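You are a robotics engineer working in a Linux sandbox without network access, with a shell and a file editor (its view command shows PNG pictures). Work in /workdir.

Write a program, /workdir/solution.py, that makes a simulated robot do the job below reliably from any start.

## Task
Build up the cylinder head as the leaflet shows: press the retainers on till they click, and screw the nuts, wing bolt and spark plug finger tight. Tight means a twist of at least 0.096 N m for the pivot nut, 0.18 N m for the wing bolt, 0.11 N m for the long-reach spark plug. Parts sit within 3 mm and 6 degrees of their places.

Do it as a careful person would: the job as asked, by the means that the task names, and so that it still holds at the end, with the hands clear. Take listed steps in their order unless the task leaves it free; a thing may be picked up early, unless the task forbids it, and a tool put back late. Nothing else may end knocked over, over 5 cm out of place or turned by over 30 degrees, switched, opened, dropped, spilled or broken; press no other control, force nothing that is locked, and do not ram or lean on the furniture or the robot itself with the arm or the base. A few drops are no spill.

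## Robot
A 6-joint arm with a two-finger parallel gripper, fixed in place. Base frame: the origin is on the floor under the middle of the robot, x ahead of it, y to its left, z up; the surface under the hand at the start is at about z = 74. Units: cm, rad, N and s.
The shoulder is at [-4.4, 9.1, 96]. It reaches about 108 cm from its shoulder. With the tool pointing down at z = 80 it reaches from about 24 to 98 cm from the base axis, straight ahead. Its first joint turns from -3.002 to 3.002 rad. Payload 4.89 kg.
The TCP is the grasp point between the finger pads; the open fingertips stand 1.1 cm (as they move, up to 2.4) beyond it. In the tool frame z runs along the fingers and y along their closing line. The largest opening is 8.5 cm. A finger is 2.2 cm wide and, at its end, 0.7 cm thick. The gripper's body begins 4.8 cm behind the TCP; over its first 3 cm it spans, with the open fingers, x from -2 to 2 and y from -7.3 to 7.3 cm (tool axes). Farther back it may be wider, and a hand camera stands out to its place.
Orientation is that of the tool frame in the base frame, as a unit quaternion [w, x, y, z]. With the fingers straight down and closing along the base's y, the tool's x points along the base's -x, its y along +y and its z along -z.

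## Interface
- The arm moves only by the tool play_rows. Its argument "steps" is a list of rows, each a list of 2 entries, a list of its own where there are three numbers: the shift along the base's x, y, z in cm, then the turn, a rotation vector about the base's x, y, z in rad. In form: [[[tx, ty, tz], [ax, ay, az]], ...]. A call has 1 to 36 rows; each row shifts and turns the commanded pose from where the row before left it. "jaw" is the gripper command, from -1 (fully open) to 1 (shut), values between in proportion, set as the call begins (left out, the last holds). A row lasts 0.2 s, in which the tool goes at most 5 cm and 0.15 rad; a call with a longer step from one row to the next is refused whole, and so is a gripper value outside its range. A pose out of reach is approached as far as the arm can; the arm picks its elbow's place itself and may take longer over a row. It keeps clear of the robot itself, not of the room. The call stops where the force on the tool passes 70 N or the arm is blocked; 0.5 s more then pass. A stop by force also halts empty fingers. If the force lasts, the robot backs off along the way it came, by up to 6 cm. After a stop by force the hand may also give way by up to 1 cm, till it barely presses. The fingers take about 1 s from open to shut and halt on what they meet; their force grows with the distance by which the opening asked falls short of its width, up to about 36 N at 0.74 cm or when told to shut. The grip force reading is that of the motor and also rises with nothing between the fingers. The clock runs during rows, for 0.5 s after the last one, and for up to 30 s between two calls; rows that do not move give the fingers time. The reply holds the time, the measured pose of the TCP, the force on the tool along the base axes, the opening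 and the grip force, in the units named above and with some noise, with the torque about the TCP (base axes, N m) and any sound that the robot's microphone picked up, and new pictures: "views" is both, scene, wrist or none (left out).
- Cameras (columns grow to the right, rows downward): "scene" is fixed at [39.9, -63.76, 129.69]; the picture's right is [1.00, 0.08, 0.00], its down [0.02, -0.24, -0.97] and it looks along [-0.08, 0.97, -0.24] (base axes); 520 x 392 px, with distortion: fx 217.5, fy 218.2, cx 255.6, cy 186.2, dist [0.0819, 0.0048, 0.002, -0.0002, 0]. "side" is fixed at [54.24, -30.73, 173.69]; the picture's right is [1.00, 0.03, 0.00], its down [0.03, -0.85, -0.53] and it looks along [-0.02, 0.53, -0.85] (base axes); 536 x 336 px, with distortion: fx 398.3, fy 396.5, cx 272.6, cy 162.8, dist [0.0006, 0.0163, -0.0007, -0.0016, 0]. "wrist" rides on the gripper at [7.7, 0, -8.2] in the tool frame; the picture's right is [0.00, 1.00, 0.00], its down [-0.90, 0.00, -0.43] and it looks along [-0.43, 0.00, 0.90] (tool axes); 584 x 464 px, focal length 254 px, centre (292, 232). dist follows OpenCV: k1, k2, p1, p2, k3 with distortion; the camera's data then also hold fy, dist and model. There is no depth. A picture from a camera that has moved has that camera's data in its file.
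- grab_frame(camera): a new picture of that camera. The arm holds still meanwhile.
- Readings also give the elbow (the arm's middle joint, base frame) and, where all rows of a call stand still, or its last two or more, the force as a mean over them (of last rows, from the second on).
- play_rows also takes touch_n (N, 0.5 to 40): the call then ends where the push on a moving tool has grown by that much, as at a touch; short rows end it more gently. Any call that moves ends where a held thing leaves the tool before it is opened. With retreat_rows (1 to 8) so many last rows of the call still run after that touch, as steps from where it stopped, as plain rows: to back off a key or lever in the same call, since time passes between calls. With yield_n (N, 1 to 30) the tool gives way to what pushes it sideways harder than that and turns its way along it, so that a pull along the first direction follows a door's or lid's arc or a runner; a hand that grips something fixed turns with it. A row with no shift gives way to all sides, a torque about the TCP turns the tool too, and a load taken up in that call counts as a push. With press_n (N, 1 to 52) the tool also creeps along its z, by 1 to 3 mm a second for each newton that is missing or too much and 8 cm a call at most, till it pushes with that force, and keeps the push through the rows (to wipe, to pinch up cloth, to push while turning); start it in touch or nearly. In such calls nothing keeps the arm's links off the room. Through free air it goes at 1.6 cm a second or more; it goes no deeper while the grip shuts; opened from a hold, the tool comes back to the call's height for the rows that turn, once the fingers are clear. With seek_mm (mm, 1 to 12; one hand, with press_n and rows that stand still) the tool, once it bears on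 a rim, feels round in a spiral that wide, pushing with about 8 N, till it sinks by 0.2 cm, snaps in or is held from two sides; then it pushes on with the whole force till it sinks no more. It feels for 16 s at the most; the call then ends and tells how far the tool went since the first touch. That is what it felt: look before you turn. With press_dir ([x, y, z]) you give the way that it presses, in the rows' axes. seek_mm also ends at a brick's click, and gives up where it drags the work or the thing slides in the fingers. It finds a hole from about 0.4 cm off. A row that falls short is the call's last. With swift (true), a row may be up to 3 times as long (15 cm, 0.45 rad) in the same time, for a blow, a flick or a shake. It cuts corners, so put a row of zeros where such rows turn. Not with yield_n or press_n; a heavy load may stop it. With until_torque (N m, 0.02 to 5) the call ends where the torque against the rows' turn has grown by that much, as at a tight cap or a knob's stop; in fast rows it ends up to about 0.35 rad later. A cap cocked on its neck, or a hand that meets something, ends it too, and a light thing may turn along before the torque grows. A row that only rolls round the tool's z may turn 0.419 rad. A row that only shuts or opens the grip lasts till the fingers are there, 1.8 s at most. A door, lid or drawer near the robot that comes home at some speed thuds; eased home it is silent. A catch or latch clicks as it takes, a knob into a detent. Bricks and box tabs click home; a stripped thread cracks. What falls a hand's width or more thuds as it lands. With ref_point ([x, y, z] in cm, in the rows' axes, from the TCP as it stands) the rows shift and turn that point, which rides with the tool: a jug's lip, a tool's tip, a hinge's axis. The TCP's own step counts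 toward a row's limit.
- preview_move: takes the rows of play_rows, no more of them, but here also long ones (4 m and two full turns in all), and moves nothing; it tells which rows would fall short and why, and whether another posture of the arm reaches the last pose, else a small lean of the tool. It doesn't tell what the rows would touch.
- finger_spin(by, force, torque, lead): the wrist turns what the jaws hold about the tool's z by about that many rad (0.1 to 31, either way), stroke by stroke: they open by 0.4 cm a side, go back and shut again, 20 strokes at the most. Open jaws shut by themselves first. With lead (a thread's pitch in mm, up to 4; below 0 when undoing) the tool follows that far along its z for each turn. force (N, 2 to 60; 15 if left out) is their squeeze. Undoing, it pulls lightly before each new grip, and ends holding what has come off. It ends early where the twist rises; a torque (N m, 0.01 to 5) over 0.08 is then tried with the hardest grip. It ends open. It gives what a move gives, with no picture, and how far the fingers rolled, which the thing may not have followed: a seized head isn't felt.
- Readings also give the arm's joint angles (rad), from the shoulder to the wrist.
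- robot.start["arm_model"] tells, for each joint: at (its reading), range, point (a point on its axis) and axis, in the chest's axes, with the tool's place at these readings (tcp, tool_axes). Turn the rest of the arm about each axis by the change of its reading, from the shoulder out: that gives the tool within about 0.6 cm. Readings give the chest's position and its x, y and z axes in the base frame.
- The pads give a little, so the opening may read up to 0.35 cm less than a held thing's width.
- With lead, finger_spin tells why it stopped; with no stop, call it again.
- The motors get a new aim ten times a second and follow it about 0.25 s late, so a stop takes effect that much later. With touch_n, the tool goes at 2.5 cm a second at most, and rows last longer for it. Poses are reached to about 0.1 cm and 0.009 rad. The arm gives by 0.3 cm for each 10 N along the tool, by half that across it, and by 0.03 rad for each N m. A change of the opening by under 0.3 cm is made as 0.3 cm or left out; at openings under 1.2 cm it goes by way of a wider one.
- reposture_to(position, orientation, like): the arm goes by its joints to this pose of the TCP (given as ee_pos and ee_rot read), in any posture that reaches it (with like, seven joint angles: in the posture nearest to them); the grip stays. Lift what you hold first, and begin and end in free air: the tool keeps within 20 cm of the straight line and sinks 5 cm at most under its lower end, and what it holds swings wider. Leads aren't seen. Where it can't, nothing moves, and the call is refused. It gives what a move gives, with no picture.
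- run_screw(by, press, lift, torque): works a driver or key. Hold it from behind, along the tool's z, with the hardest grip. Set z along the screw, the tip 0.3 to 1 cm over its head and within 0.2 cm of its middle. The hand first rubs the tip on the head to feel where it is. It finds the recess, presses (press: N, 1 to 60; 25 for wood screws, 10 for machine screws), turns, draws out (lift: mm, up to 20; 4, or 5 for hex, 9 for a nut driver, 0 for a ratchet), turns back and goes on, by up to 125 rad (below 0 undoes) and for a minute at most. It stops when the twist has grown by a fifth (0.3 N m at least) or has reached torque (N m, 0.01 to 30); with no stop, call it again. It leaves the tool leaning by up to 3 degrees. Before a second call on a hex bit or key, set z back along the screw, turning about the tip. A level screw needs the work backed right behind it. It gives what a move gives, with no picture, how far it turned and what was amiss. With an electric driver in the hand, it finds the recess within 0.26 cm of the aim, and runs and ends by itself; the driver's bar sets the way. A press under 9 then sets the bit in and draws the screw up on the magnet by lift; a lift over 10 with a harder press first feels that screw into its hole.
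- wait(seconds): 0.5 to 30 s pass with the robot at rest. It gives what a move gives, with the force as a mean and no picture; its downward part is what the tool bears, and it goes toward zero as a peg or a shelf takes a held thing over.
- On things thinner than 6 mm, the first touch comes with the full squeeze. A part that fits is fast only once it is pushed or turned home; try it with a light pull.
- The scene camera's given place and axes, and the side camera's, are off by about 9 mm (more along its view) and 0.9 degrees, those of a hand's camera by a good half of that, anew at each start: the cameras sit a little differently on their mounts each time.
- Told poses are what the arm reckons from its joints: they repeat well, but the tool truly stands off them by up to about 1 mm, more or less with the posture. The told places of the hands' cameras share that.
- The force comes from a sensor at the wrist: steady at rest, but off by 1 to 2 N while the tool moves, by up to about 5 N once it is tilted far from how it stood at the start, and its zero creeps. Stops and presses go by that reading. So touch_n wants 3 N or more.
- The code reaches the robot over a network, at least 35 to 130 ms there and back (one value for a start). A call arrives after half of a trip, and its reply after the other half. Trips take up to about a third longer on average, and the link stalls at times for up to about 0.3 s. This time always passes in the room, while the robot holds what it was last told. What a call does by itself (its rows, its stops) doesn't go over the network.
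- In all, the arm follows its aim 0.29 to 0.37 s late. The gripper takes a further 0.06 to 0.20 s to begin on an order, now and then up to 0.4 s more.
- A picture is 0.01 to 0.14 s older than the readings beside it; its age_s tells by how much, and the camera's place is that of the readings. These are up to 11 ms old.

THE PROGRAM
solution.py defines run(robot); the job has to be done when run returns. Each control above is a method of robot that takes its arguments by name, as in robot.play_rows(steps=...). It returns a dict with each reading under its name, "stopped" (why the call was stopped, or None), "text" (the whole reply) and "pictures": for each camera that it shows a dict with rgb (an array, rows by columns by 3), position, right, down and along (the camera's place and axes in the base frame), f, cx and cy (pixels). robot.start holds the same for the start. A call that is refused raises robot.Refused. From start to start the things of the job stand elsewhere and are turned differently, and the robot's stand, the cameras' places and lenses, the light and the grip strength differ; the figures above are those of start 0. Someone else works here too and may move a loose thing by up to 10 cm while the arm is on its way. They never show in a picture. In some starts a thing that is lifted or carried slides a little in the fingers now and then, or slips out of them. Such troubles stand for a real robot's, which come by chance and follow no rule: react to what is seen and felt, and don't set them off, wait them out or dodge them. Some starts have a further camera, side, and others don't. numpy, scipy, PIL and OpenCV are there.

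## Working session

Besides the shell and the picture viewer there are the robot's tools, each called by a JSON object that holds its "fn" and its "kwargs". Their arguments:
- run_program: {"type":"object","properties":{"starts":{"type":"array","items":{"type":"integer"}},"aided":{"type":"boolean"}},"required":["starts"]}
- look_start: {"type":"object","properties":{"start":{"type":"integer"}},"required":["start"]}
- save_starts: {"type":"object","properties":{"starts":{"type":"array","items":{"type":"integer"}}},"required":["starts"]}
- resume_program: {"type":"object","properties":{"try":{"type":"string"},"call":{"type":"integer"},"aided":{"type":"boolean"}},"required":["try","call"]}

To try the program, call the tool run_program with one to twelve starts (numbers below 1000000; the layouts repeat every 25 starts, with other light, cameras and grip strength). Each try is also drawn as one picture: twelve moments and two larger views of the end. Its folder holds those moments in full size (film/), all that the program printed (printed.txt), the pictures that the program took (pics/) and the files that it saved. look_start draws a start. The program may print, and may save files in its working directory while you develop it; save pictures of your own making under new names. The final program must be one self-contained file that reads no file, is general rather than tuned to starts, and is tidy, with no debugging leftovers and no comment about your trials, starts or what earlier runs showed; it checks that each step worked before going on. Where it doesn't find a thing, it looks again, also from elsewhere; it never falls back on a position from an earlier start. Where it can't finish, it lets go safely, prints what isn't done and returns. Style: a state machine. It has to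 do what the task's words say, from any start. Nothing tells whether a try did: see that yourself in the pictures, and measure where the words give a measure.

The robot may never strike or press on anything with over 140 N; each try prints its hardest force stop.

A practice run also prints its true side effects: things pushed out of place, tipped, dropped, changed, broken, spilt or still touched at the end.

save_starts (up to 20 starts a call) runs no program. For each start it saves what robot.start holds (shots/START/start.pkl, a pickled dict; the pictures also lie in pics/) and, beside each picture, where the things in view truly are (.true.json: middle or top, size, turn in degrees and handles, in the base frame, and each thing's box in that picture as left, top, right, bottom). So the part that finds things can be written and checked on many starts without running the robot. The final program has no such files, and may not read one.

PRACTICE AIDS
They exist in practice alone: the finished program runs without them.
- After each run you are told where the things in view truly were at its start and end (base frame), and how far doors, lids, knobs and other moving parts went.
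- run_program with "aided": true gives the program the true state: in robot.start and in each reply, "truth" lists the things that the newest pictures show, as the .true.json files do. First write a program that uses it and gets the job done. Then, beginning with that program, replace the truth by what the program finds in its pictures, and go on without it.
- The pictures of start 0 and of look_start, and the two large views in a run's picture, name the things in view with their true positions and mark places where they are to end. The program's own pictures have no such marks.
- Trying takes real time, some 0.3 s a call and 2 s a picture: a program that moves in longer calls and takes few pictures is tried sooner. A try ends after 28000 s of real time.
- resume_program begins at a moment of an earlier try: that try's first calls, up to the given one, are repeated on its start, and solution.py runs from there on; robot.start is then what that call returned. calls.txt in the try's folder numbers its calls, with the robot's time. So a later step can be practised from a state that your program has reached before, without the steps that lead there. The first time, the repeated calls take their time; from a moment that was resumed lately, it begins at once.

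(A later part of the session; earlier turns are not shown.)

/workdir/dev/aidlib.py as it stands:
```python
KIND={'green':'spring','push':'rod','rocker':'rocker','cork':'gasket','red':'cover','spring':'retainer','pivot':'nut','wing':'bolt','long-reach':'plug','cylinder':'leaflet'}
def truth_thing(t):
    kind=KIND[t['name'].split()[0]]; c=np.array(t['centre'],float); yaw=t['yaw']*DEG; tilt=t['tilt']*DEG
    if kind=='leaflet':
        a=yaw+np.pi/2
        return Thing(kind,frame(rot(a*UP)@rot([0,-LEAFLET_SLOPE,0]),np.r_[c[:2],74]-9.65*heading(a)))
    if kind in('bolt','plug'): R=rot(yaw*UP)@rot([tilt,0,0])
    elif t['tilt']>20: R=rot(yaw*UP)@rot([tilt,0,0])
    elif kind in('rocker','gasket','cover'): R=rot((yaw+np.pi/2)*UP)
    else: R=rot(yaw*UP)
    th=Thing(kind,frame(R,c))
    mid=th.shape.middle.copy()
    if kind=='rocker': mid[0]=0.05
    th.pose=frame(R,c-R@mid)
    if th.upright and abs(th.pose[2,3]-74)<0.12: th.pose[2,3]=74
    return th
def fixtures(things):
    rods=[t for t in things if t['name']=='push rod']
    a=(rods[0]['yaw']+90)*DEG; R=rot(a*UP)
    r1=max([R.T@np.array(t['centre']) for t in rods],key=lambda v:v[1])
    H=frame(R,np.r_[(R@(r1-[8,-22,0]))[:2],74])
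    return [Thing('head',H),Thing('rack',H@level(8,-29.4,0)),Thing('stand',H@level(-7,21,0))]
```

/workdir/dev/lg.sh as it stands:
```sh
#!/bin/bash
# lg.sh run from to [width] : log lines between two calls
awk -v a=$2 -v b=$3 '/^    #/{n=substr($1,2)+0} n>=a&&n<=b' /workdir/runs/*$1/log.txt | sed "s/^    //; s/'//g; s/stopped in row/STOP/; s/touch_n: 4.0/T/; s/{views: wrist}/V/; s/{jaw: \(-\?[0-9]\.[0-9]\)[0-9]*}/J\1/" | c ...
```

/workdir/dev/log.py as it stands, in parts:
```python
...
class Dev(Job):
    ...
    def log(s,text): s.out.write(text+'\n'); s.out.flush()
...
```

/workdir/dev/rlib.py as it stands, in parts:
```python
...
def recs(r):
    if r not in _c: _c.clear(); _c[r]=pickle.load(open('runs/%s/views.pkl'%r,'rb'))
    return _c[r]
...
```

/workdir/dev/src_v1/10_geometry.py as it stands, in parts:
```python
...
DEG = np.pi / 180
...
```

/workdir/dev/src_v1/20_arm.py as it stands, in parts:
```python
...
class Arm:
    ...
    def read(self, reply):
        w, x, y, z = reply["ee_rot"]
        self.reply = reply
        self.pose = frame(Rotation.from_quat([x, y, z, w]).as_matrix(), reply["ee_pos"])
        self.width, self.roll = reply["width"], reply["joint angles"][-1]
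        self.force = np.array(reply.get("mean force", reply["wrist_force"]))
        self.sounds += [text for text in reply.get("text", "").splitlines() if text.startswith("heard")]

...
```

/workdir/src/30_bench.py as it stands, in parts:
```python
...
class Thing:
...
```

View /workdir/runs/032_start201/film.png

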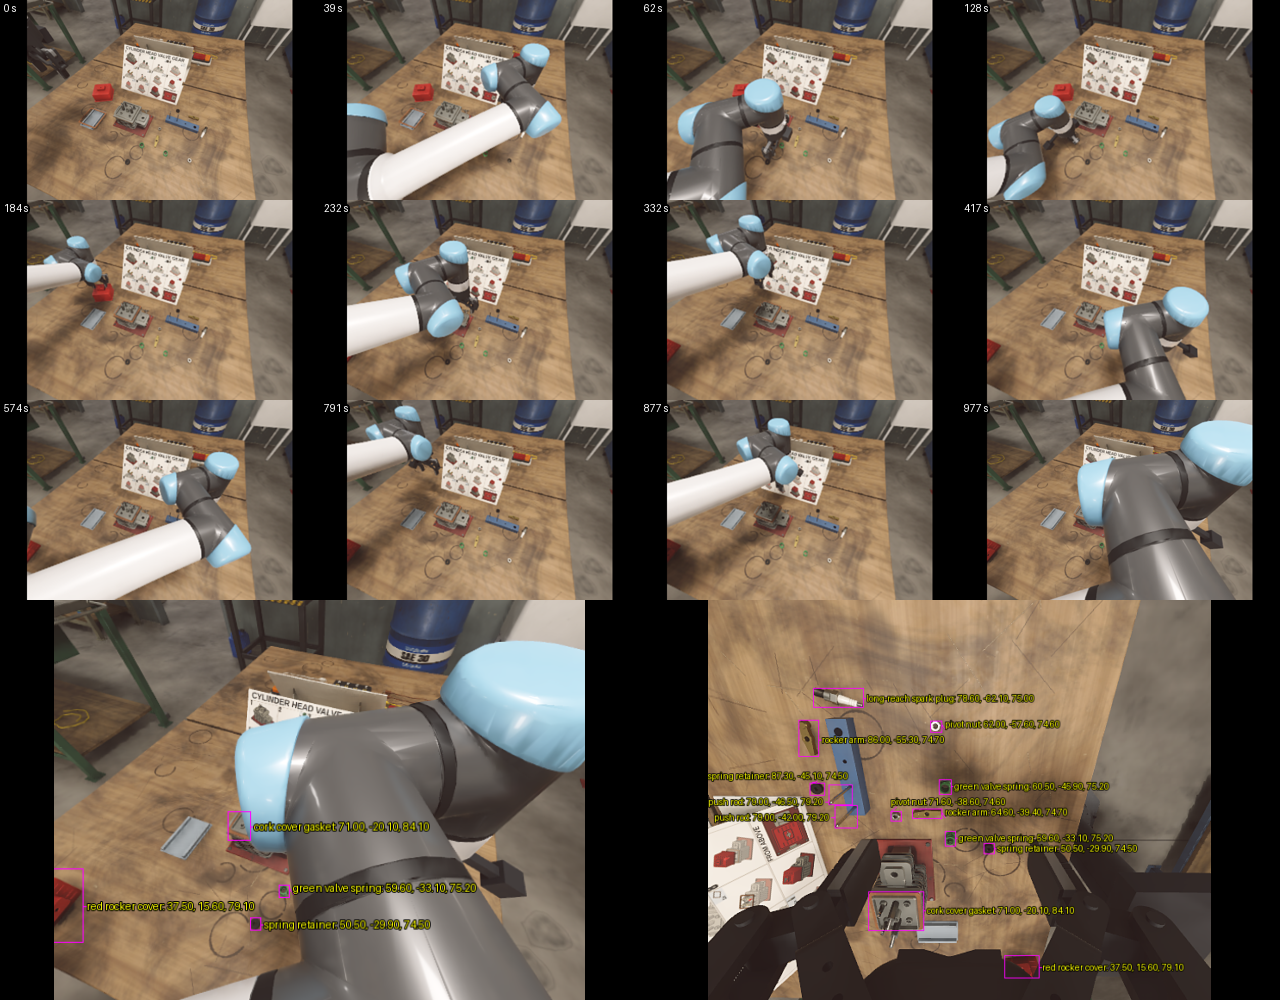

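```bash
cd /workdir; dev/lg.sh 032_start208 120 142 130; echo; dev/lg.sh 032_start213 136 150 130; for s in 200 203 208 209 210 213 214 224; do echo "-- $s"; grep -E '^(HAND|INS |INSP|PLAN).*(bolt|plug)' runs/032_start$s/log.txt | grep -v PLAN | cut -c1-170 | awk 'NR<=7'; done
```

```text
#120 t268 n8 {touch_n: 15} p(69.27,-41.40,88.59) w1.09 f(-1.00,0.00,-0.80) tq0.01 r0.86  
== put #120 bolt cpu 32
#121 t275 n32  p(60.95,-9.98,104.52) w1.09 f(-0.20,0.50,-0.40) tq-0.01 r0.10  
#122 t276 n1 V p(60.97,-9.98,104.53) w1.09 f(-0.16,0.26,-0.45) tq0.00 r0.10  
HAND bolt change(0.10,-0.11,0.04) rot(0.53,0.10,0.01) prior-err (-0.01,0.01,-0.42) tilt 0/1 err (0.09,-0.06,-0.38) tilt 0/1
#123 t277 n3 {T} p(61.03,-10.02,103.60) w1.09 f(-0.40,0.30,-0.30) tq0.01 r0.10  
#124 t278 n2 {T} p(61.03,-10.05,103.30) w0.39 f(-0.10,-0.20,-0.20) tq0.00 r0.09  
#125 t286 n36 {T} p(61.06,-10.06,99.02) w0.39 f(-0.50,0.30,0.10) tq0.00 r0.10  
#126 t291 n31 {T} p(61.05,-10.07,96.69) w0.39 f(-1.20,0.10,-0.30) tq-0.01 r0.10 STOP 22: the force on the tool chan 
#127 t292 n4  p(61.05,-10.02,97.58) w0.39 f(-0.50,0.00,-1.10) tq-0.01 r0.10  
#128 t293 n1 {T} p(60.97,-9.97,97.44) w0.39 f(-0.30,-0.90,-0.60) tq0.00 r0.10  
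#129 t294 n3 {T} p(60.92,-9.94,96.91) w0.39 f(0.20,-0.30,-0.80) tq0.00 r0.10  
#130 t296 n13 {T} p(60.94,-10.00,96.74) w0.39 f(-0.60,-0.20,-0.60) tq-0.01 r0.10 STOP 3: the force on the tool chang 
#131 t297 n4  p(60.86,-9.92,97.67) w0.39 f(-0.40,-0.50,-1.20) tq0.00 r0.10  
#132 t299 n2 {T} p(61.11,-10.08,97.47) w0.39 f(-0.80,-0.30,0.60) tq0.00 r0.10 STOP 2: the force on the tool chang 
#133 t300 n4  p(61.12,-10.09,98.42) w0.39 f(-0.30,0.00,-1.30) tq0.00 r0.10  
#134 t301 n1 {T} p(61.11,-9.88,98.08) w0.39 f(-1.10,0.10,-0.40) tq0.01 r0.09  
#135 t302 n2 {T} p(61.13,-9.91,97.84) w0.39 f(-0.60,-0.10,-0.80) tq0.00 r0.10  
#136 t305 n21 {T} p(61.03,-10.04,96.77) w0.39 f(-3.70,-2.10,0.60) tq0.01 r0.10 STOP 10: the force on the tool chan 
#137 t306 n4  p(61.14,-9.87,97.67) w0.39 f(-0.80,-0.20,-0.90) tq-0.02 r0.10  
#138 t307 n1 {T} p(61.03,-10.21,97.48) w0.39 f(0.00,0.40,-0.40) tq-0.01 r0.09  
#139 t308 n3 {T} p(60.96,-10.13,97.02) w0.39 f(-0.80,0.40,-1.30) tq0.00 r0.09  
#140 t310 n14 {T} p(61.02,-10.05,96.80) w0.39 f(1.40,1.90,-0.70) tq0.00 r0.09 STOP 4: the force on the tool chang 
#141 t311 n4  p(60.91,-10.15,97.69) w0.39 f(-0.70,0.20,-0.60) tq-0.01 r0.10  
#142 t312 n1 {T} p(60.82,-9.89,97.52) w0.39 f(0.70,-0.50,-0.30) tq0.01 r0.09  

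#136 t316 n1 J1.0 p(88.55,23.03,84.54) w1.36 f(0.48,-0.66,0.66) tq-0.02 r1.31  
#137 t317 n1  p(88.55,23.02,84.54) w1.36 f(0.58,-0.71,1.40) tq-0.02 r1.31  
#138 t320 n8 {touch_n: 15} p(88.56,23.00,88.47) w0.40 f(0.40,0.00,-0.60) tq-0.01 r1.31  
== put #138 bolt cpu 37
#139 t326 n30  p(60.83,39.59,104.55) w0.40 f(-1.10,-0.60,-0.40) tq0.01 r-0.09  
#140 t327 n1 V p(60.81,39.59,104.55) w0.40 f(-1.03,-0.62,-0.39) tq0.00 r-0.09  
HAND bolt change(0.15,0.03,0.04) rot(-0.19,0.26,-0.04) prior-err (0.04,-0.03,-0.46) tilt 0/1 err (0.17,-0.02,-0.42) tilt 1/1
#141 t329 n3 {T} p(60.79,39.66,103.72) w0.40 f(-0.30,-0.50,0.20) tq0.01 r-0.10  
#142 t330 n3 {T} p(60.83,39.68,103.28) w0.40 f(0.40,-0.30,0.60) tq0.01 r-0.10  
#143 t338 n36 {T} p(60.88,39.66,98.98) w0.40 f(-0.10,-0.80,0.30) tq0.02 r-0.09  
#144 t342 n30 {T} p(60.77,39.55,96.61) w0.40 f(0.90,-0.50,-1.90) tq0.01 r-0.09 STOP 21: the force on the tool chan 
#145 t344 n4  p(60.84,39.65,97.57) w0.40 f(-0.30,-0.50,0.40) tq0.00 r-0.09  
#146 t345 n1 {T} p(60.69,39.59,97.33) w0.40 f(-0.60,-0.30,-0.40) tq-0.01 r-0.10  
#147 t346 n3 {T} p(60.69,39.59,96.87) w0.40 f(-0.70,0.00,0.30) tq0.00 r-0.10  
#148 t347 n13 {T} p(60.75,39.54,96.63) w0.40 f(0.90,-0.40,0.50) tq0.00 r-0.09 STOP 5: the force on the tool chang 
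#149 t349 n4  p(60.70,39.45,97.51) w0.40 f(-0.80,-0.20,-0.30) tq-0.01 r-0.10  
#150 t350 n2 {T} p(60.85,39.69,97.37) w0.40 f(-0.60,-1.10,0.90) tq0.00 r-0.09 STOP 2: the force on the tool chang 
-- 200
HAND bolt change(-0.02,-0.07,0.00) rot(0.06,-0.05,-0.41) prior-err (0.16,0.05,-0.03) tilt 85/85 err (0.14,0.01,-0.04) tilt 85/85
INS bolt table calls 4 d(0.04,0.06,-0.36)
HAND bolt change(-0.20,0.00,-0.11) rot(-0.02,-0.13,0.02) prior-err (0.07,-0.01,-0.03) tilt 0/1 err (-0.13,-0.01,-0.14) tilt 0/1
INS bolt rack calls 4 d(-0.00,0.02,0.08)
HAND bolt change(0.02,0.01,0.02) rot(-0.12,0.02,-0.02) prior-err (-0.31,0.04,-1.13) tilt 0/5 err (-0.29,0.03,-1.11) tilt 0/5
INS bolt seat calls 28 d(0.26,0.26,-0.61)
INSP bolt like 0.09 off(-0.05,-0.01,0.48) rot(-0.31,-0.32,149.28) err (-7.35,-17.40,15.46) tilt 0/85 truth [61.0, 56.9, 74.7] y52 t85
-- 203
HAND bolt change(0.01,0.03,-0.01) rot(0.00,-0.11,-0.12) prior-err (-0.14,-0.04,-0.04) tilt 85/85 err (-0.12,-0.02,-0.04) tilt 85/85
INS bolt table calls 4 d(-0.03,-0.00,-0.36)
HAND bolt change(0.04,-0.02,0.03) rot(0.08,-0.07,-0.07) prior-err (0.09,-0.00,0.03) tilt 1/1 err (0.13,-0.01,0.06) tilt 1/1
INS bolt seat calls 5 d(0.07,0.04,-0.06)
INSP bolt like 0.59 off(0.00,-0.01,-0.04) rot(0.20,0.13,129.17) err (-0.01,0.03,-0.01) tilt 0/0 truth [61.0, -10.0, 89.6] y-51 t0
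-- 208
HAND bolt change(-0.21,0.02,-0.08) rot(-0.07,-0.14,0.08) prior-err (0.29,-0.04,0.02) tilt 0/1 err (0.09,-0.03,-0.06) tilt 0/1
INS bolt rack calls 4 d(-0.01,0.01,-0.02)
HAND bolt change(0.10,-0.11,0.04) rot(0.53,0.10,0.01) prior-err (-0.01,0.01,-0.42) tilt 0/1 err (0.09,-0.06,-0.38) tilt 0/1
INS bolt seat calls 47 d(0.03,0.05,2.72)
HAND bolt change(-0.01,-0.04,0.01) rot(0.24,-0.07,0.03) prior-err (0.30,-0.05,-0.95) tilt 0/1 err (0.29,-0.07,-0.95) tilt 0/1
INS bolt seat calls 45 d(0.12,-0.18,4.36)
HAND bolt change(0.26,-0.01,0.03) rot(0.01,1.23,-0.00) prior-err (0.08,0.01,-1.06) tilt 0/0 err (0.24,0.00,-1.02) tilt 1/0
-- 209
HAND bolt change(-0.01,0.00,0.01) rot(0.01,0.08,-0.05) prior-err (0.17,-0.07,-0.06) tilt 85/85 err (0.16,-0.07,-0.04) tilt 85/85
INS bolt table calls 4 d(-0.05,-0.00,-0.26)
HAND bolt change(0.07,0.13,0.03) rot(-0.40,-0.03,0.43) prior-err (0.08,-0.01,-0.05) tilt 0/1 err (0.15,0.07,-0.02) tilt 1/1
INS bolt seat calls 9 d(-0.04,0.05,-0.10)
INSP bolt like 0.60 off(0.01,-0.04,-0.08) rot(0.34,-0.02,131.89) err (0.07,0.01,-0.02) tilt 0/0 truth [61.0, 0.0, 89.6] y-48 t0
HAND plug change(0.01,0.01,0.04) rot(0.01,-0.08,0.00) prior-err (-0.06,-0.03,-0.06) tilt 90/90 err (-0.05,-0.02,-0.02) tilt 90/90
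INS plug table calls 4 d(0.01,0.02,-0.43)
-- 210
HAND bolt change(-0.01,0.02,-0.01) rot(-0.02,-0.06,0.03) prior-err (0.14,-0.02,0.12) tilt 0/1 err (0.13,-0.01,0.11) tilt 0/1
INS bolt seat calls 5 d(0.07,-0.09,-0.03)
INSP bolt like 0.56 off(0.04,-0.05,-0.10) rot(0.36,-0.03,150.69) err (0.01,0.05,-0.05) tilt 0/0 truth [61.0, -5.0, 89.6] y-29 t0
HAND plug change(0.07,-0.01,0.04) rot(-0.05,0.04,0.03) prior-err (-0.03,0.03,-0.08) tilt 90/90 err (0.04,0.03,-0.04) tilt 90/90
INS plug table calls 4 d(-0.02,-0.03,-0.40)
HAND plug change(-0.01,-0.03,0.04) rot(0.12,-0.11,-0.13) prior-err (-0.04,0.02,-0.09) tilt 0/3 err (-0.05,0.00,-0.05) tilt 0/3
INS plug seat calls 4 d(-0.00,-0.07,0.04)
-- 213
HAND bolt change(0.02,0.14,-0.01) rot(-0.07,0.06,0.60) prior-err (0.15,-0.03,0.02) tilt 85/85 err (0.16,0.06,0.01) tilt 85/85
INS bolt table calls 4 d(-0.00,0.00,-0.31)
HAND bolt change(-0.16,0.02,-0.04) rot(-0.07,-0.14,0.07) prior-err (0.19,-0.01,0.09) tilt 0/0 err (0.04,-0.00,0.04) tilt 0/0
INS bolt rack calls 4 d(0.03,0.08,0.04)
HAND bolt change(0.15,0.03,0.04) rot(-0.19,0.26,-0.04) prior-err (0.04,-0.03,-0.46) tilt 0/1 err (0.17,-0.02,-0.42) tilt 1/1
INS bolt seat calls 45 d(0.02,0.02,3.27)
HAND bolt change(0.56,-0.02,0.05) rot(0.08,2.73,-0.01) prior-err (0.08,-0.02,-0.70) tilt 0/1 err (0.41,-0.04,-0.65) tilt 3/1
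-- 214
HAND bolt change(-0.01,-0.00,-0.02) rot(0.01,-0.04,-0.07) prior-err (-0.06,-0.16,-0.04) tilt 85/85 err (-0.07,-0.17,-0.06) tilt 85/85
INS bolt table calls 4 d(-0.09,-0.02,-0.37)
HAND bolt change(-0.20,-0.01,-0.09) rot(0.02,-0.11,-0.02) prior-err (0.03,0.02,0.07) tilt 0/1 err (-0.17,0.01,-0.02) tilt 0/1
INS bolt rack calls 4 d(-0.00,-0.06,0.05)
HAND bolt change(0.10,0.03,0.03) rot(-0.24,0.08,-0.06) prior-err (-0.08,0.01,-0.33) tilt 0/1 err (0.01,0.02,-0.29) tilt 0/1
INS bolt seat calls 5 d(-0.05,-0.08,0.28)
INSP bolt like 0.59 off(-0.04,-0.03,0.00) rot(0.51,-0.10,128.71) err (0.09,0.07,0.02) tilt 0/0 truth [43.1, 50.2, 89.6] y173 t0
-- 224
HAND bolt change(-0.24,-0.01,0.17) rot(0.06,-2.42,-0.04) prior-err (0.09,0.01,0.10) tilt 0/0 err (0.00,0.00,0.14) tilt 2/0
INS bolt rack calls 28 d(0.24,0.14,-0.12)
HAND bolt change(0.58,-0.03,0.04) rot(0.15,2.97,0.01) prior-err (0.13,0.05,-0.64) tilt 0/0 err (0.46,0.03,-0.60) tilt 3/0
INS bolt seat calls 51 d(0.12,0.08,2.79)
HAND bolt change(0.10,0.03,0.02) rot(-0.10,0.47,0.01) prior-err (-0.08,-0.03,-1.22) tilt 0/4 err (-0.01,-0.01,-1.20) tilt 0/4
INS bolt seat calls 34 d(0.35,-0.01,1.31)
```

```bash
cd /workdir; python - <<'E'
exec(open('dev/rlib.py').read())
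ims=[]
for s in (200,203,208,209,210,213,214,224):
    r='032_start%d'%s; out=[]; prev=None
    L=open('runs/%s/log.txt'%r).read().splitlines()
    plans=[l[5:].split(' open')[0] for l in L if l.startswith('PLAN bolt')]
    pl=[p for k,p in enumerate(plans) if k==0 or p!=plans[k-1]]
    for x in recs(r):
        for k,p,f,me in x['things']:
            if me and k=='bolt' and x['state'] in('fetch',) and abs(p[2,2])<.5:
                t=Thing(k,p); out.append('#%d %.0f'%(x['n'],(t.roll/DEG)%180-90))
    print(s,out,pl[:6])
E
```

```text
200 ['#97 1', '#114 -26'] ['bolt -> table hold 1 tilt 0', 'bolt -> rack hold 2 tilt 45', 'bolt -> seat hold 0 tilt 0']
203 ['#131 2', '#148 -3'] ['bolt -> table hold 1 tilt 0', 'bolt -> seat hold 1 tilt 45']
208 ['#97 -0', '#477 63', '#487 50', '#489 -69', '#499 57', '#501 54', '#503 72'] ['bolt -> rack hold 2 tilt 38', 'bolt -> seat hold 0 tilt 0', 'bolt -> table hold 2 tilt 32', 'bolt -> table hold 2 tilt 34', 'bolt -> table hold 2 tilt 12', 'bolt -> table hold 2 tilt 22']
209 ['#97 25', '#115 -2'] ['bolt -> table hold 4 tilt 0', 'bolt -> seat hold 1 tilt 38']
210 ['#121 25', '#123 18'] ['bolt -> rack hold 2 tilt 45', 'bolt -> seat hold 1 tilt 45']
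213 ['#97 1', '#115 -1'] ['bolt -> table hold 1 tilt 0', 'bolt -> rack hold 2 tilt 38', 'bolt -> seat hold 0 tilt 0']
214 ['#157 3', '#174 -0'] ['bolt -> table hold 1 tilt 0', 'bolt -> rack hold 2 tilt 38', 'bolt -> seat hold 0 tilt 0']
224 ['#113 2', '#115 2', '#135 -10'] ['bolt -> table hold 4 tilt 12', 'bolt -> table hold 2 tilt 12', 'bolt -> rack hold 2 tilt 45', 'bolt -> seat hold 0 tilt 0']
```

```bash
cd /workdir; for s in 203 208 209 213 224; do echo "-- $s"; grep -E 'STOP|stopped' runs/032_start$s/log.txt | grep -v "force on the tool chan\|torque grew\|held thing" | cut -c1-170|head -5; done; echo; grep -n "over 70\|passed\|70 N" runs/032_start209/log.txt | head -3; dev/lg.sh 032_start204 50 60 130; dev/lg.sh 032_start214 48 56 200; grep -h TABLE runs/032_*/log.txt
```

```text
-- 203
    #178 t389 n11 {'until_torque': 0.06} p(61.00,-9.98,96.58) w0.41 f(0.30,-0.20,2.10) tq-0.01 r0.78 stopped in row 5: the force on the tool passe 
-- 208
    #375 t719 n28 {'jaw': -1.0} p(67.17,-12.00,95.22) w8.51 f(-2.60,-4.90,0.60) tq0.27 r-1.89 stopped in row 16: the force on the tool pass 
NOTE look(bolt): the arm was stopped on its way
    #434 t839 n9 {'jaw': -1.0} p(60.84,-5.60,95.73) w8.51 f(-1.90,-2.50,0.30) tq-0.01 r-0.30 stopped in row 9: the force on the tool passe 
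NOTE search(bolt): the arm was stopped on its way
    #471 t911 n27 {'jaw': -1.0} p(65.43,-13.23,95.39) w8.51 f(-3.20,-3.90,0.70) tq0.20 r-1.57 stopped in row 15: the force on the tool pass 
-- 209
    #168 t376 n11 {'until_torque': 0.06} p(61.10,-0.09,96.52) w0.41 f(-4.30,0.20,3.20) tq-0.02 r0.47 stopped in row 4: the force on the tool passe 
    #226 t444 n1 {'jaw': 1.0} p(61.06,-0.03,96.39) w0.41 f(-0.60,-1.38,1.79) tq0.00 r-0.44 stopped in row 1: the force on the tool passe 
-- 213
    #478 t902 n19 {'touch_n': 4.0} p(60.73,39.52,96.90) w0.40 f(0.10,-0.30,1.10) tq0.03 r-0.09 stopped in row 11: the force on the tool pass 
-- 224
    #374 t768 n9 {'jaw': -1.0} p(48.38,53.85,95.57) w8.55 f(4.40,-3.70,0.10) tq-0.02 r-0.04 stopped in row 7: the force on the tool passe 
NOTE search(bolt): the arm was stopped on its way
    #387 t790 n9 {'jaw': -1.0} p(47.35,53.07,95.64) w8.55 f(3.60,-5.70,0.30) tq-0.11 r-0.03 stopped in row 9: the force on the tool passe 
NOTE search(bolt): the arm was stopped on its way

#50 t126 n36 {T} p(38.93,37.45,77.85) w1.05 f(-0.40,0.60,0.90) tq0.01 r-0.18 STOP 20: the force on the tool chan 
#51 t128 n5  p(38.90,37.44,82.85) w1.05 f(-0.80,0.50,0.20) tq-0.01 r-0.18  
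TABLE 75.37 -> 75.46 head (43.16,50.20,75.40) yaw 44.99 cam (0.03,0.71,-1.54,0.17,0.45,0.07)
== choose #51 gasket cpu 30
== look #51 gasket cpu 30
#52 t132 n15 J-1.0 p(26.14,67.35,89.92) w8.53 f(-0.70,0.10,0.70) tq0.00 r-0.12  
#53 t132 n1 V p(26.14,67.33,89.95) w8.53 f(-0.84,0.40,0.60) tq-0.01 r-0.12  
CONF gasket True like 0.90 moved(0.00,-0.00,-0.01) err (0.06,0.01,1.48) tilt 0/0
== fetch #53 gasket cpu 30
PLAN gasket -> seat hold 0 tilt 0 open 2.3 cost 0.0 cpu 0.0
#54 t135 n10 J0.4 p(19.83,56.59,84.22) w2.27 f(-0.30,0.90,0.70) tq0.01 r-1.25  
#55 t136 n1 V p(19.84,56.59,84.21) w2.27 f(-0.26,1.00,0.72) tq0.02 r-1.25  
CONF gasket True like 0.93 moved(-0.01,0.00,0.01) err (0.06,0.01,1.49) tilt 0/0
PLAN gasket -> seat hold 0 tilt 0 open 2.3 cost 0.0 cpu 0.0
#56 t137 n2 J0.4 p(19.79,56.50,84.19) w2.27 f(-0.30,1.10,0.40) tq0.03 r-1.26  
#57 t140 n10 {T} p(19.81,56.56,80.18) w2.27 f(-0.80,0.60,1.50) tq0.01 r-1.26  
#58 t142 n7 {T} p(19.80,56.53,79.23) w2.27 f(-0.60,0.60,0.70) tq0.01 r-1.26  
#59 t143 n1 J1.0 p(19.80,56.53,79.23) w0.00 f(-0.64,0.45,0.89) tq0.01 r-1.26  
NOTE fetch(gasket): the fingers did not close on the cover gasket
== recover #59 gasket cpu 30
#60 t144 n1 J0.8 p(19.80,56.53,79.23) w0.81 f(-0.62,0.48,0.89) tq0.01 r-1.26  
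#48 t95 n13 J-1.0 p(43.35,50.08,95.58) w8.51 f(0.60,-0.50,-0.80) tq0.00 r0.78  
#49 t96 n1 V p(43.35,50.08,95.58) w8.51 f(0.51,-0.55,-0.66) tq0.00 r0.78  
#50 t99 n13 J-1.0 p(43.36,50.05,95.58) w8.51 f(1.10,-0.30,-0.80) tq0.00 r2.36  
#51 t100 n1 V p(43.36,50.04,95.58) w8.51 f(0.76,-0.43,-0.75) tq0.00 r2.36  
STOCK gasket 0.84 (23.78,60.28,78.77); head 0.69 (44.73,48.77,85.27); cover 0.70 (30.17,83.02,81.27); rack 0.73 (69.69,34.95,78.81); stand 0.00 (23.78,60.28,77.94); rod 0.46 (64.47,40.28,82.48); rod 0
#52 t131 n28 J0.7 p(36.88,65.15,84.70) w1.06 f(0.80,-0.90,0.10) tq0.02 r-0.11  
#53 t133 n8 {T} p(36.87,65.11,81.74) w1.06 f(0.30,-0.10,-1.00) tq0.01 r-0.12  
#54 t141 n36 {T} p(36.86,65.13,77.56) w1.06 f(0.50,-0.50,-0.20) tq0.02 r-0.12  
NOTE survey(gasket): the table is not where the pictures show it
== recover #54 gasket cpu 32
#55 t142 n1 J0.5 p(36.86,65.13,77.56) w1.85 f(0.53,-0.52,-0.37) tq0.02 r-0.12  
#56 t144 n8  p(36.84,65.10,82.57) w1.85 f(0.40,-0.50,-0.90) tq0.00 r-0.12  
== orient #56 gasket cpu 32
TABLE 73.37 -> 74.05 head (53.75,39.60,74.01) yaw 45.01 cam (-0.53,-0.48,0.52,-0.03,-0.01,0.06)
TABLE 73.20 -> 73.98 head (70.94,-20.00,73.92) yaw -0.04 cam (0.25,0.14,-0.84,0.43,0.20,-0.20)
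TABLE 73.89 -> 74.00 head (61.03,-9.97,73.97) yaw 0.02 cam (-0.64,-0.10,-1.51,-0.19,0.10,-0.28)
TABLE 75.37 -> 75.46 head (43.16,50.20,75.40) yaw 44.99 cam (0.03,0.71,-1.54,0.17,0.45,0.07)
TABLE 74.37 -> 74.06 head (46.66,46.61,73.97) yaw 44.98 cam (-0.01,-0.60,-0.57,0.02,0.27,0.36)
TABLE 73.69 -> 74.01 head (60.91,-9.99,73.94) yaw -0.01 cam (0.22,0.60,0.20,0.30,0.23,0.11)
TABLE 74.09 -> 74.03 head (61.11,0.00,74.01) yaw -0.00 cam (0.13,-0.21,-0.93,0.13,-0.06,-0.18)
TABLE 74.42 -> 74.02 head (61.05,-4.96,73.99) yaw -0.03 cam (-0.27,0.21,0.73,0.22,0.35,0.17)
TABLE 73.78 -> 73.92 head (60.77,39.60,73.88) yaw 44.99 cam (-0.54,0.18,-0.29,-0.06,0.22,-0.04)
TABLE 73.47 -> 73.99 head (43.24,50.27,73.99) yaw 44.96 cam (-0.29,0.17,-0.29,0.49,-0.31,0.03)
TABLE 74.67 -> 74.01 head (46.60,46.70,73.96) yaw 45.11 cam (-0.21,-0.21,0.39,-0.14,0.30,-0.07)
TABLE 74.49 -> 74.01 head (50.21,50.20,73.98) yaw 45.00 cam (0.06,0.31,0.33,-0.04,-0.72,0.17)
```

```bash
cd /workdir; dev/lg.sh 032_start209 156 184 120; echo ...; dev/lg.sh 032_start209 222 228 120;  echo ...; awk '/== fasten.*bolt/,/== check/' runs/032_start209/log.txt | tail -24 | cut -c5-110
```

```text
#156 t356 n1 J-0.0 p(61.02,-0.03,96.50) w4.61 f(-0.11,-0.42,0.25) tq0.00 r2.69  
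#157 t359 n8  p(61.04,0.12,95.93) w4.61 f(-0.20,-0.60,-0.30) tq0.00 r-0.45  
#158 t360 n1  p(61.01,0.02,95.96) w4.61 f(-0.30,-0.30,-0.20) tq0.01 r-0.44  
#159 t361 n1 J1.0 p(61.02,0.01,96.21) w1.15 f(-0.42,-1.13,2.26) tq0.00 r-0.44  
#160 t362 n1  p(61.03,-0.02,96.26) w1.08 f(-0.95,-1.50,7.34) tq0.00 r-0.44  
#161 t363 n1  p(61.03,-0.02,96.26) w1.08 f(-0.98,-1.50,7.30) tq0.00 r-0.44  
#162 t367 n11 {until_torque: 0.06} p(61.06,-0.03,96.22) w1.08 f(-1.40,-1.10,6.70) tq0.04 r2.70  
#163 t369 n1 J-0.0 p(61.07,-0.02,96.20) w4.61 f(-0.48,-0.74,1.52) tq0.00 r2.70  
#164 t371 n8  p(60.99,0.03,96.00) w4.61 f(0.20,-0.30,0.60) tq0.00 r-0.44  
#165 t372 n1  p(61.13,0.08,95.91) w4.61 f(0.20,0.20,0.30) tq0.00 r-0.44  
#166 t374 n1 J1.0 p(61.16,0.01,96.20) w1.08 f(-0.11,-1.17,2.58) tq0.00 r-0.44  
#167 t374 n1  p(61.16,0.02,96.20) w1.08 f(-0.79,-2.31,6.46) tq0.01 r-0.44  
#168 t376 n11 {until_torque: 0.06} p(61.10,-0.09,96.52) w0.41 f(-4.30,0.20,3.20) tq-0.02 r0.47 STOP 4: the force on the 
#169 t377 n1  p(61.10,-0.09,96.52) w0.41 f(-3.61,0.20,2.37) tq-0.02 r0.47  
#170 t378 n1  p(61.10,-0.09,96.52) w0.41 f(-4.20,0.80,2.40) tq0.04 r0.53  
#171 t379 n1  p(61.10,-0.09,96.52) w0.41 f(-4.10,0.68,2.49) tq0.04 r0.54  
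#172 t380 n1  p(61.10,-0.10,96.51) w0.41 f(-3.80,0.90,2.60) tq0.01 r0.59  
#173 t381 n1  p(61.10,-0.10,96.51) w0.41 f(-3.78,0.96,2.53) tq0.01 r0.59  
#174 t382 n1  p(61.09,-0.10,96.51) w0.41 f(-4.20,0.50,2.60) tq0.04 r0.66  
#175 t383 n1  p(61.09,-0.10,96.51) w0.41 f(-4.01,0.67,2.58) tq0.01 r0.66  
#176 t384 n1  p(61.09,-0.10,96.51) w0.41 f(-3.00,0.70,2.30) tq0.01 r0.71  
#177 t385 n1  p(61.09,-0.10,96.51) w0.41 f(-3.32,0.88,3.01) tq0.03 r0.71  
#178 t386 n1  p(61.08,-0.10,96.51) w0.41 f(-3.50,0.70,3.10) tq0.04 r0.77  
#179 t386 n1  p(61.08,-0.10,96.51) w0.41 f(-3.49,0.45,3.22) tq0.03 r0.77  
#180 t387 n1  p(61.08,-0.10,96.51) w0.41 f(-3.70,0.50,2.30) tq0.02 r0.84  
#181 t388 n1  p(61.08,-0.10,96.51) w0.41 f(-3.63,0.47,2.52) tq0.02 r0.84  
#182 t389 n1  p(61.07,-0.10,96.51) w0.41 f(-3.30,0.60,2.90) tq0.03 r0.89  
#183 t390 n1  p(61.07,-0.10,96.51) w0.41 f(-3.44,0.71,3.04) tq0.03 r0.89  
#184 t391 n1  p(61.07,-0.11,96.51) w0.41 f(-3.30,0.00,2.40) tq0.03 r0.95  
...
#222 t437 n11 {until_torque: 0.06} p(60.99,-0.04,96.35) w0.41 f(-2.90,-2.80,10.30) tq0.03 r2.69  
#223 t439 n1 J-0.0 p(60.99,-0.04,96.35) w4.61 f(0.10,-0.22,0.76) tq0.00 r2.69  
#224 t441 n8  p(61.02,0.08,95.95) w4.61 f(-0.10,-0.20,0.00) tq0.01 r-0.45  
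#225 t442 n1  p(61.02,0.08,95.96) w4.61 f(-0.40,-0.20,-0.10) tq0.02 r-0.44  
#226 t444 n1 J1.0 p(61.06,-0.03,96.39) w0.41 f(-0.60,-1.38,1.79) tq0.00 r-0.44 STOP 1: the force on the tool passe 
#227 t445 n1  p(61.06,-0.04,96.39) w0.41 f(-0.60,-0.51,2.87) tq0.00 r-0.44  
#228 t450 n11 {until_torque: 0.06} p(61.02,-0.06,96.34) w0.41 f(-4.50,-2.60,1.90) tq0.04 r2.70  
...
#374 t607 n1  p(61.13,-0.06,96.03) w0.43 f(-0.97,-3.47,1.03) tq0.27 r0.47  
#375 t608 n1  p(61.13,-0.05,96.03) w0.48 f(-1.20,-3.60,1.10) tq0.55 r0.50  
#376 t609 n1  p(61.13,-0.06,96.03) w0.43 f(-0.75,-3.59,1.28) tq0.45 r0.50  
#377 t610 n1  p(61.13,-0.06,96.03) w0.43 f(-0.90,-3.52,1.52) tq0.36 r0.51  
#378 t611 n1  p(61.13,-0.06,96.03) w0.43 f(-0.93,-3.47,1.52) tq0.31 r0.51  
#379 t612 n1  p(61.13,-0.06,96.03) w0.43 f(-0.94,-3.43,1.55) tq0.27 r0.51  
#380 t612 n1  p(61.12,-0.06,96.03) w0.43 f(0.10,-3.40,-0.30) tq0.59 r0.54  
#381 t613 n1  p(61.12,-0.06,96.03) w0.43 f(-0.99,-3.17,0.38) tq0.45 r0.54  
#382 t614 n1  p(61.12,-0.06,96.03) w0.43 f(-1.01,-3.11,0.39) tq0.37 r0.54  
#383 t615 n1  p(61.12,-0.06,96.03) w0.43 f(-1.06,-3.09,0.42) tq0.31 r0.55  
#384 t616 n1  p(61.12,-0.06,96.03) w0.43 f(-1.14,-3.00,0.43) tq0.31 r0.55  
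#385 t617 n1  p(61.12,-0.06,96.03) w0.43 f(-3.20,-2.10,1.70) tq0.52 r0.57  
#386 t618 n1  p(61.11,-0.07,96.03) w0.43 f(-1.40,-2.79,0.42) tq0.44 r0.57  
#387 t619 n1  p(61.11,-0.07,96.03) w0.43 f(-1.55,-3.12,0.45) tq0.36 r0.57  
#388 t620 n1  p(61.11,-0.07,96.03) w0.43 f(-1.50,-3.11,0.45) tq0.28 r0.57  
#389 t620 n1  p(61.11,-0.07,96.03) w0.43 f(-1.62,-3.06,0.47) tq0.31 r0.58  
#390 t621 n1  p(61.12,-0.06,96.03) w0.48 f(-0.40,-3.30,-0.10) tq0.58 r0.61  
#391 t622 n1  p(61.12,-0.06,96.03) w0.43 f(-1.04,-3.21,0.38) tq0.47 r0.61  
#392 t623 n1  p(61.12,-0.06,96.03) w0.43 f(-1.05,-3.18,0.52) tq0.41 r0.61  
#393 t624 n1  p(61.12,-0.06,96.03) w0.43 f(-1.16,-3.09,0.54) tq0.34 r0.61  
#394 t625 n1  p(61.11,-0.06,96.03) w0.43 f(-1.11,-3.12,0.54) tq0.31 r0.61  
#395 t626 n1 {'jaw': -0.08235294117647052} p(61.15,0.02,96.04) w4.61 f(0.11,-0.60,0.51) tq0.02 r0.62  
#396 t629 n8  p(61.10,0.03,102.04) w4.61 f(0.20,0.30,0.20) tq0.00 r0.62  
heck #396 bolt cpu 35
```

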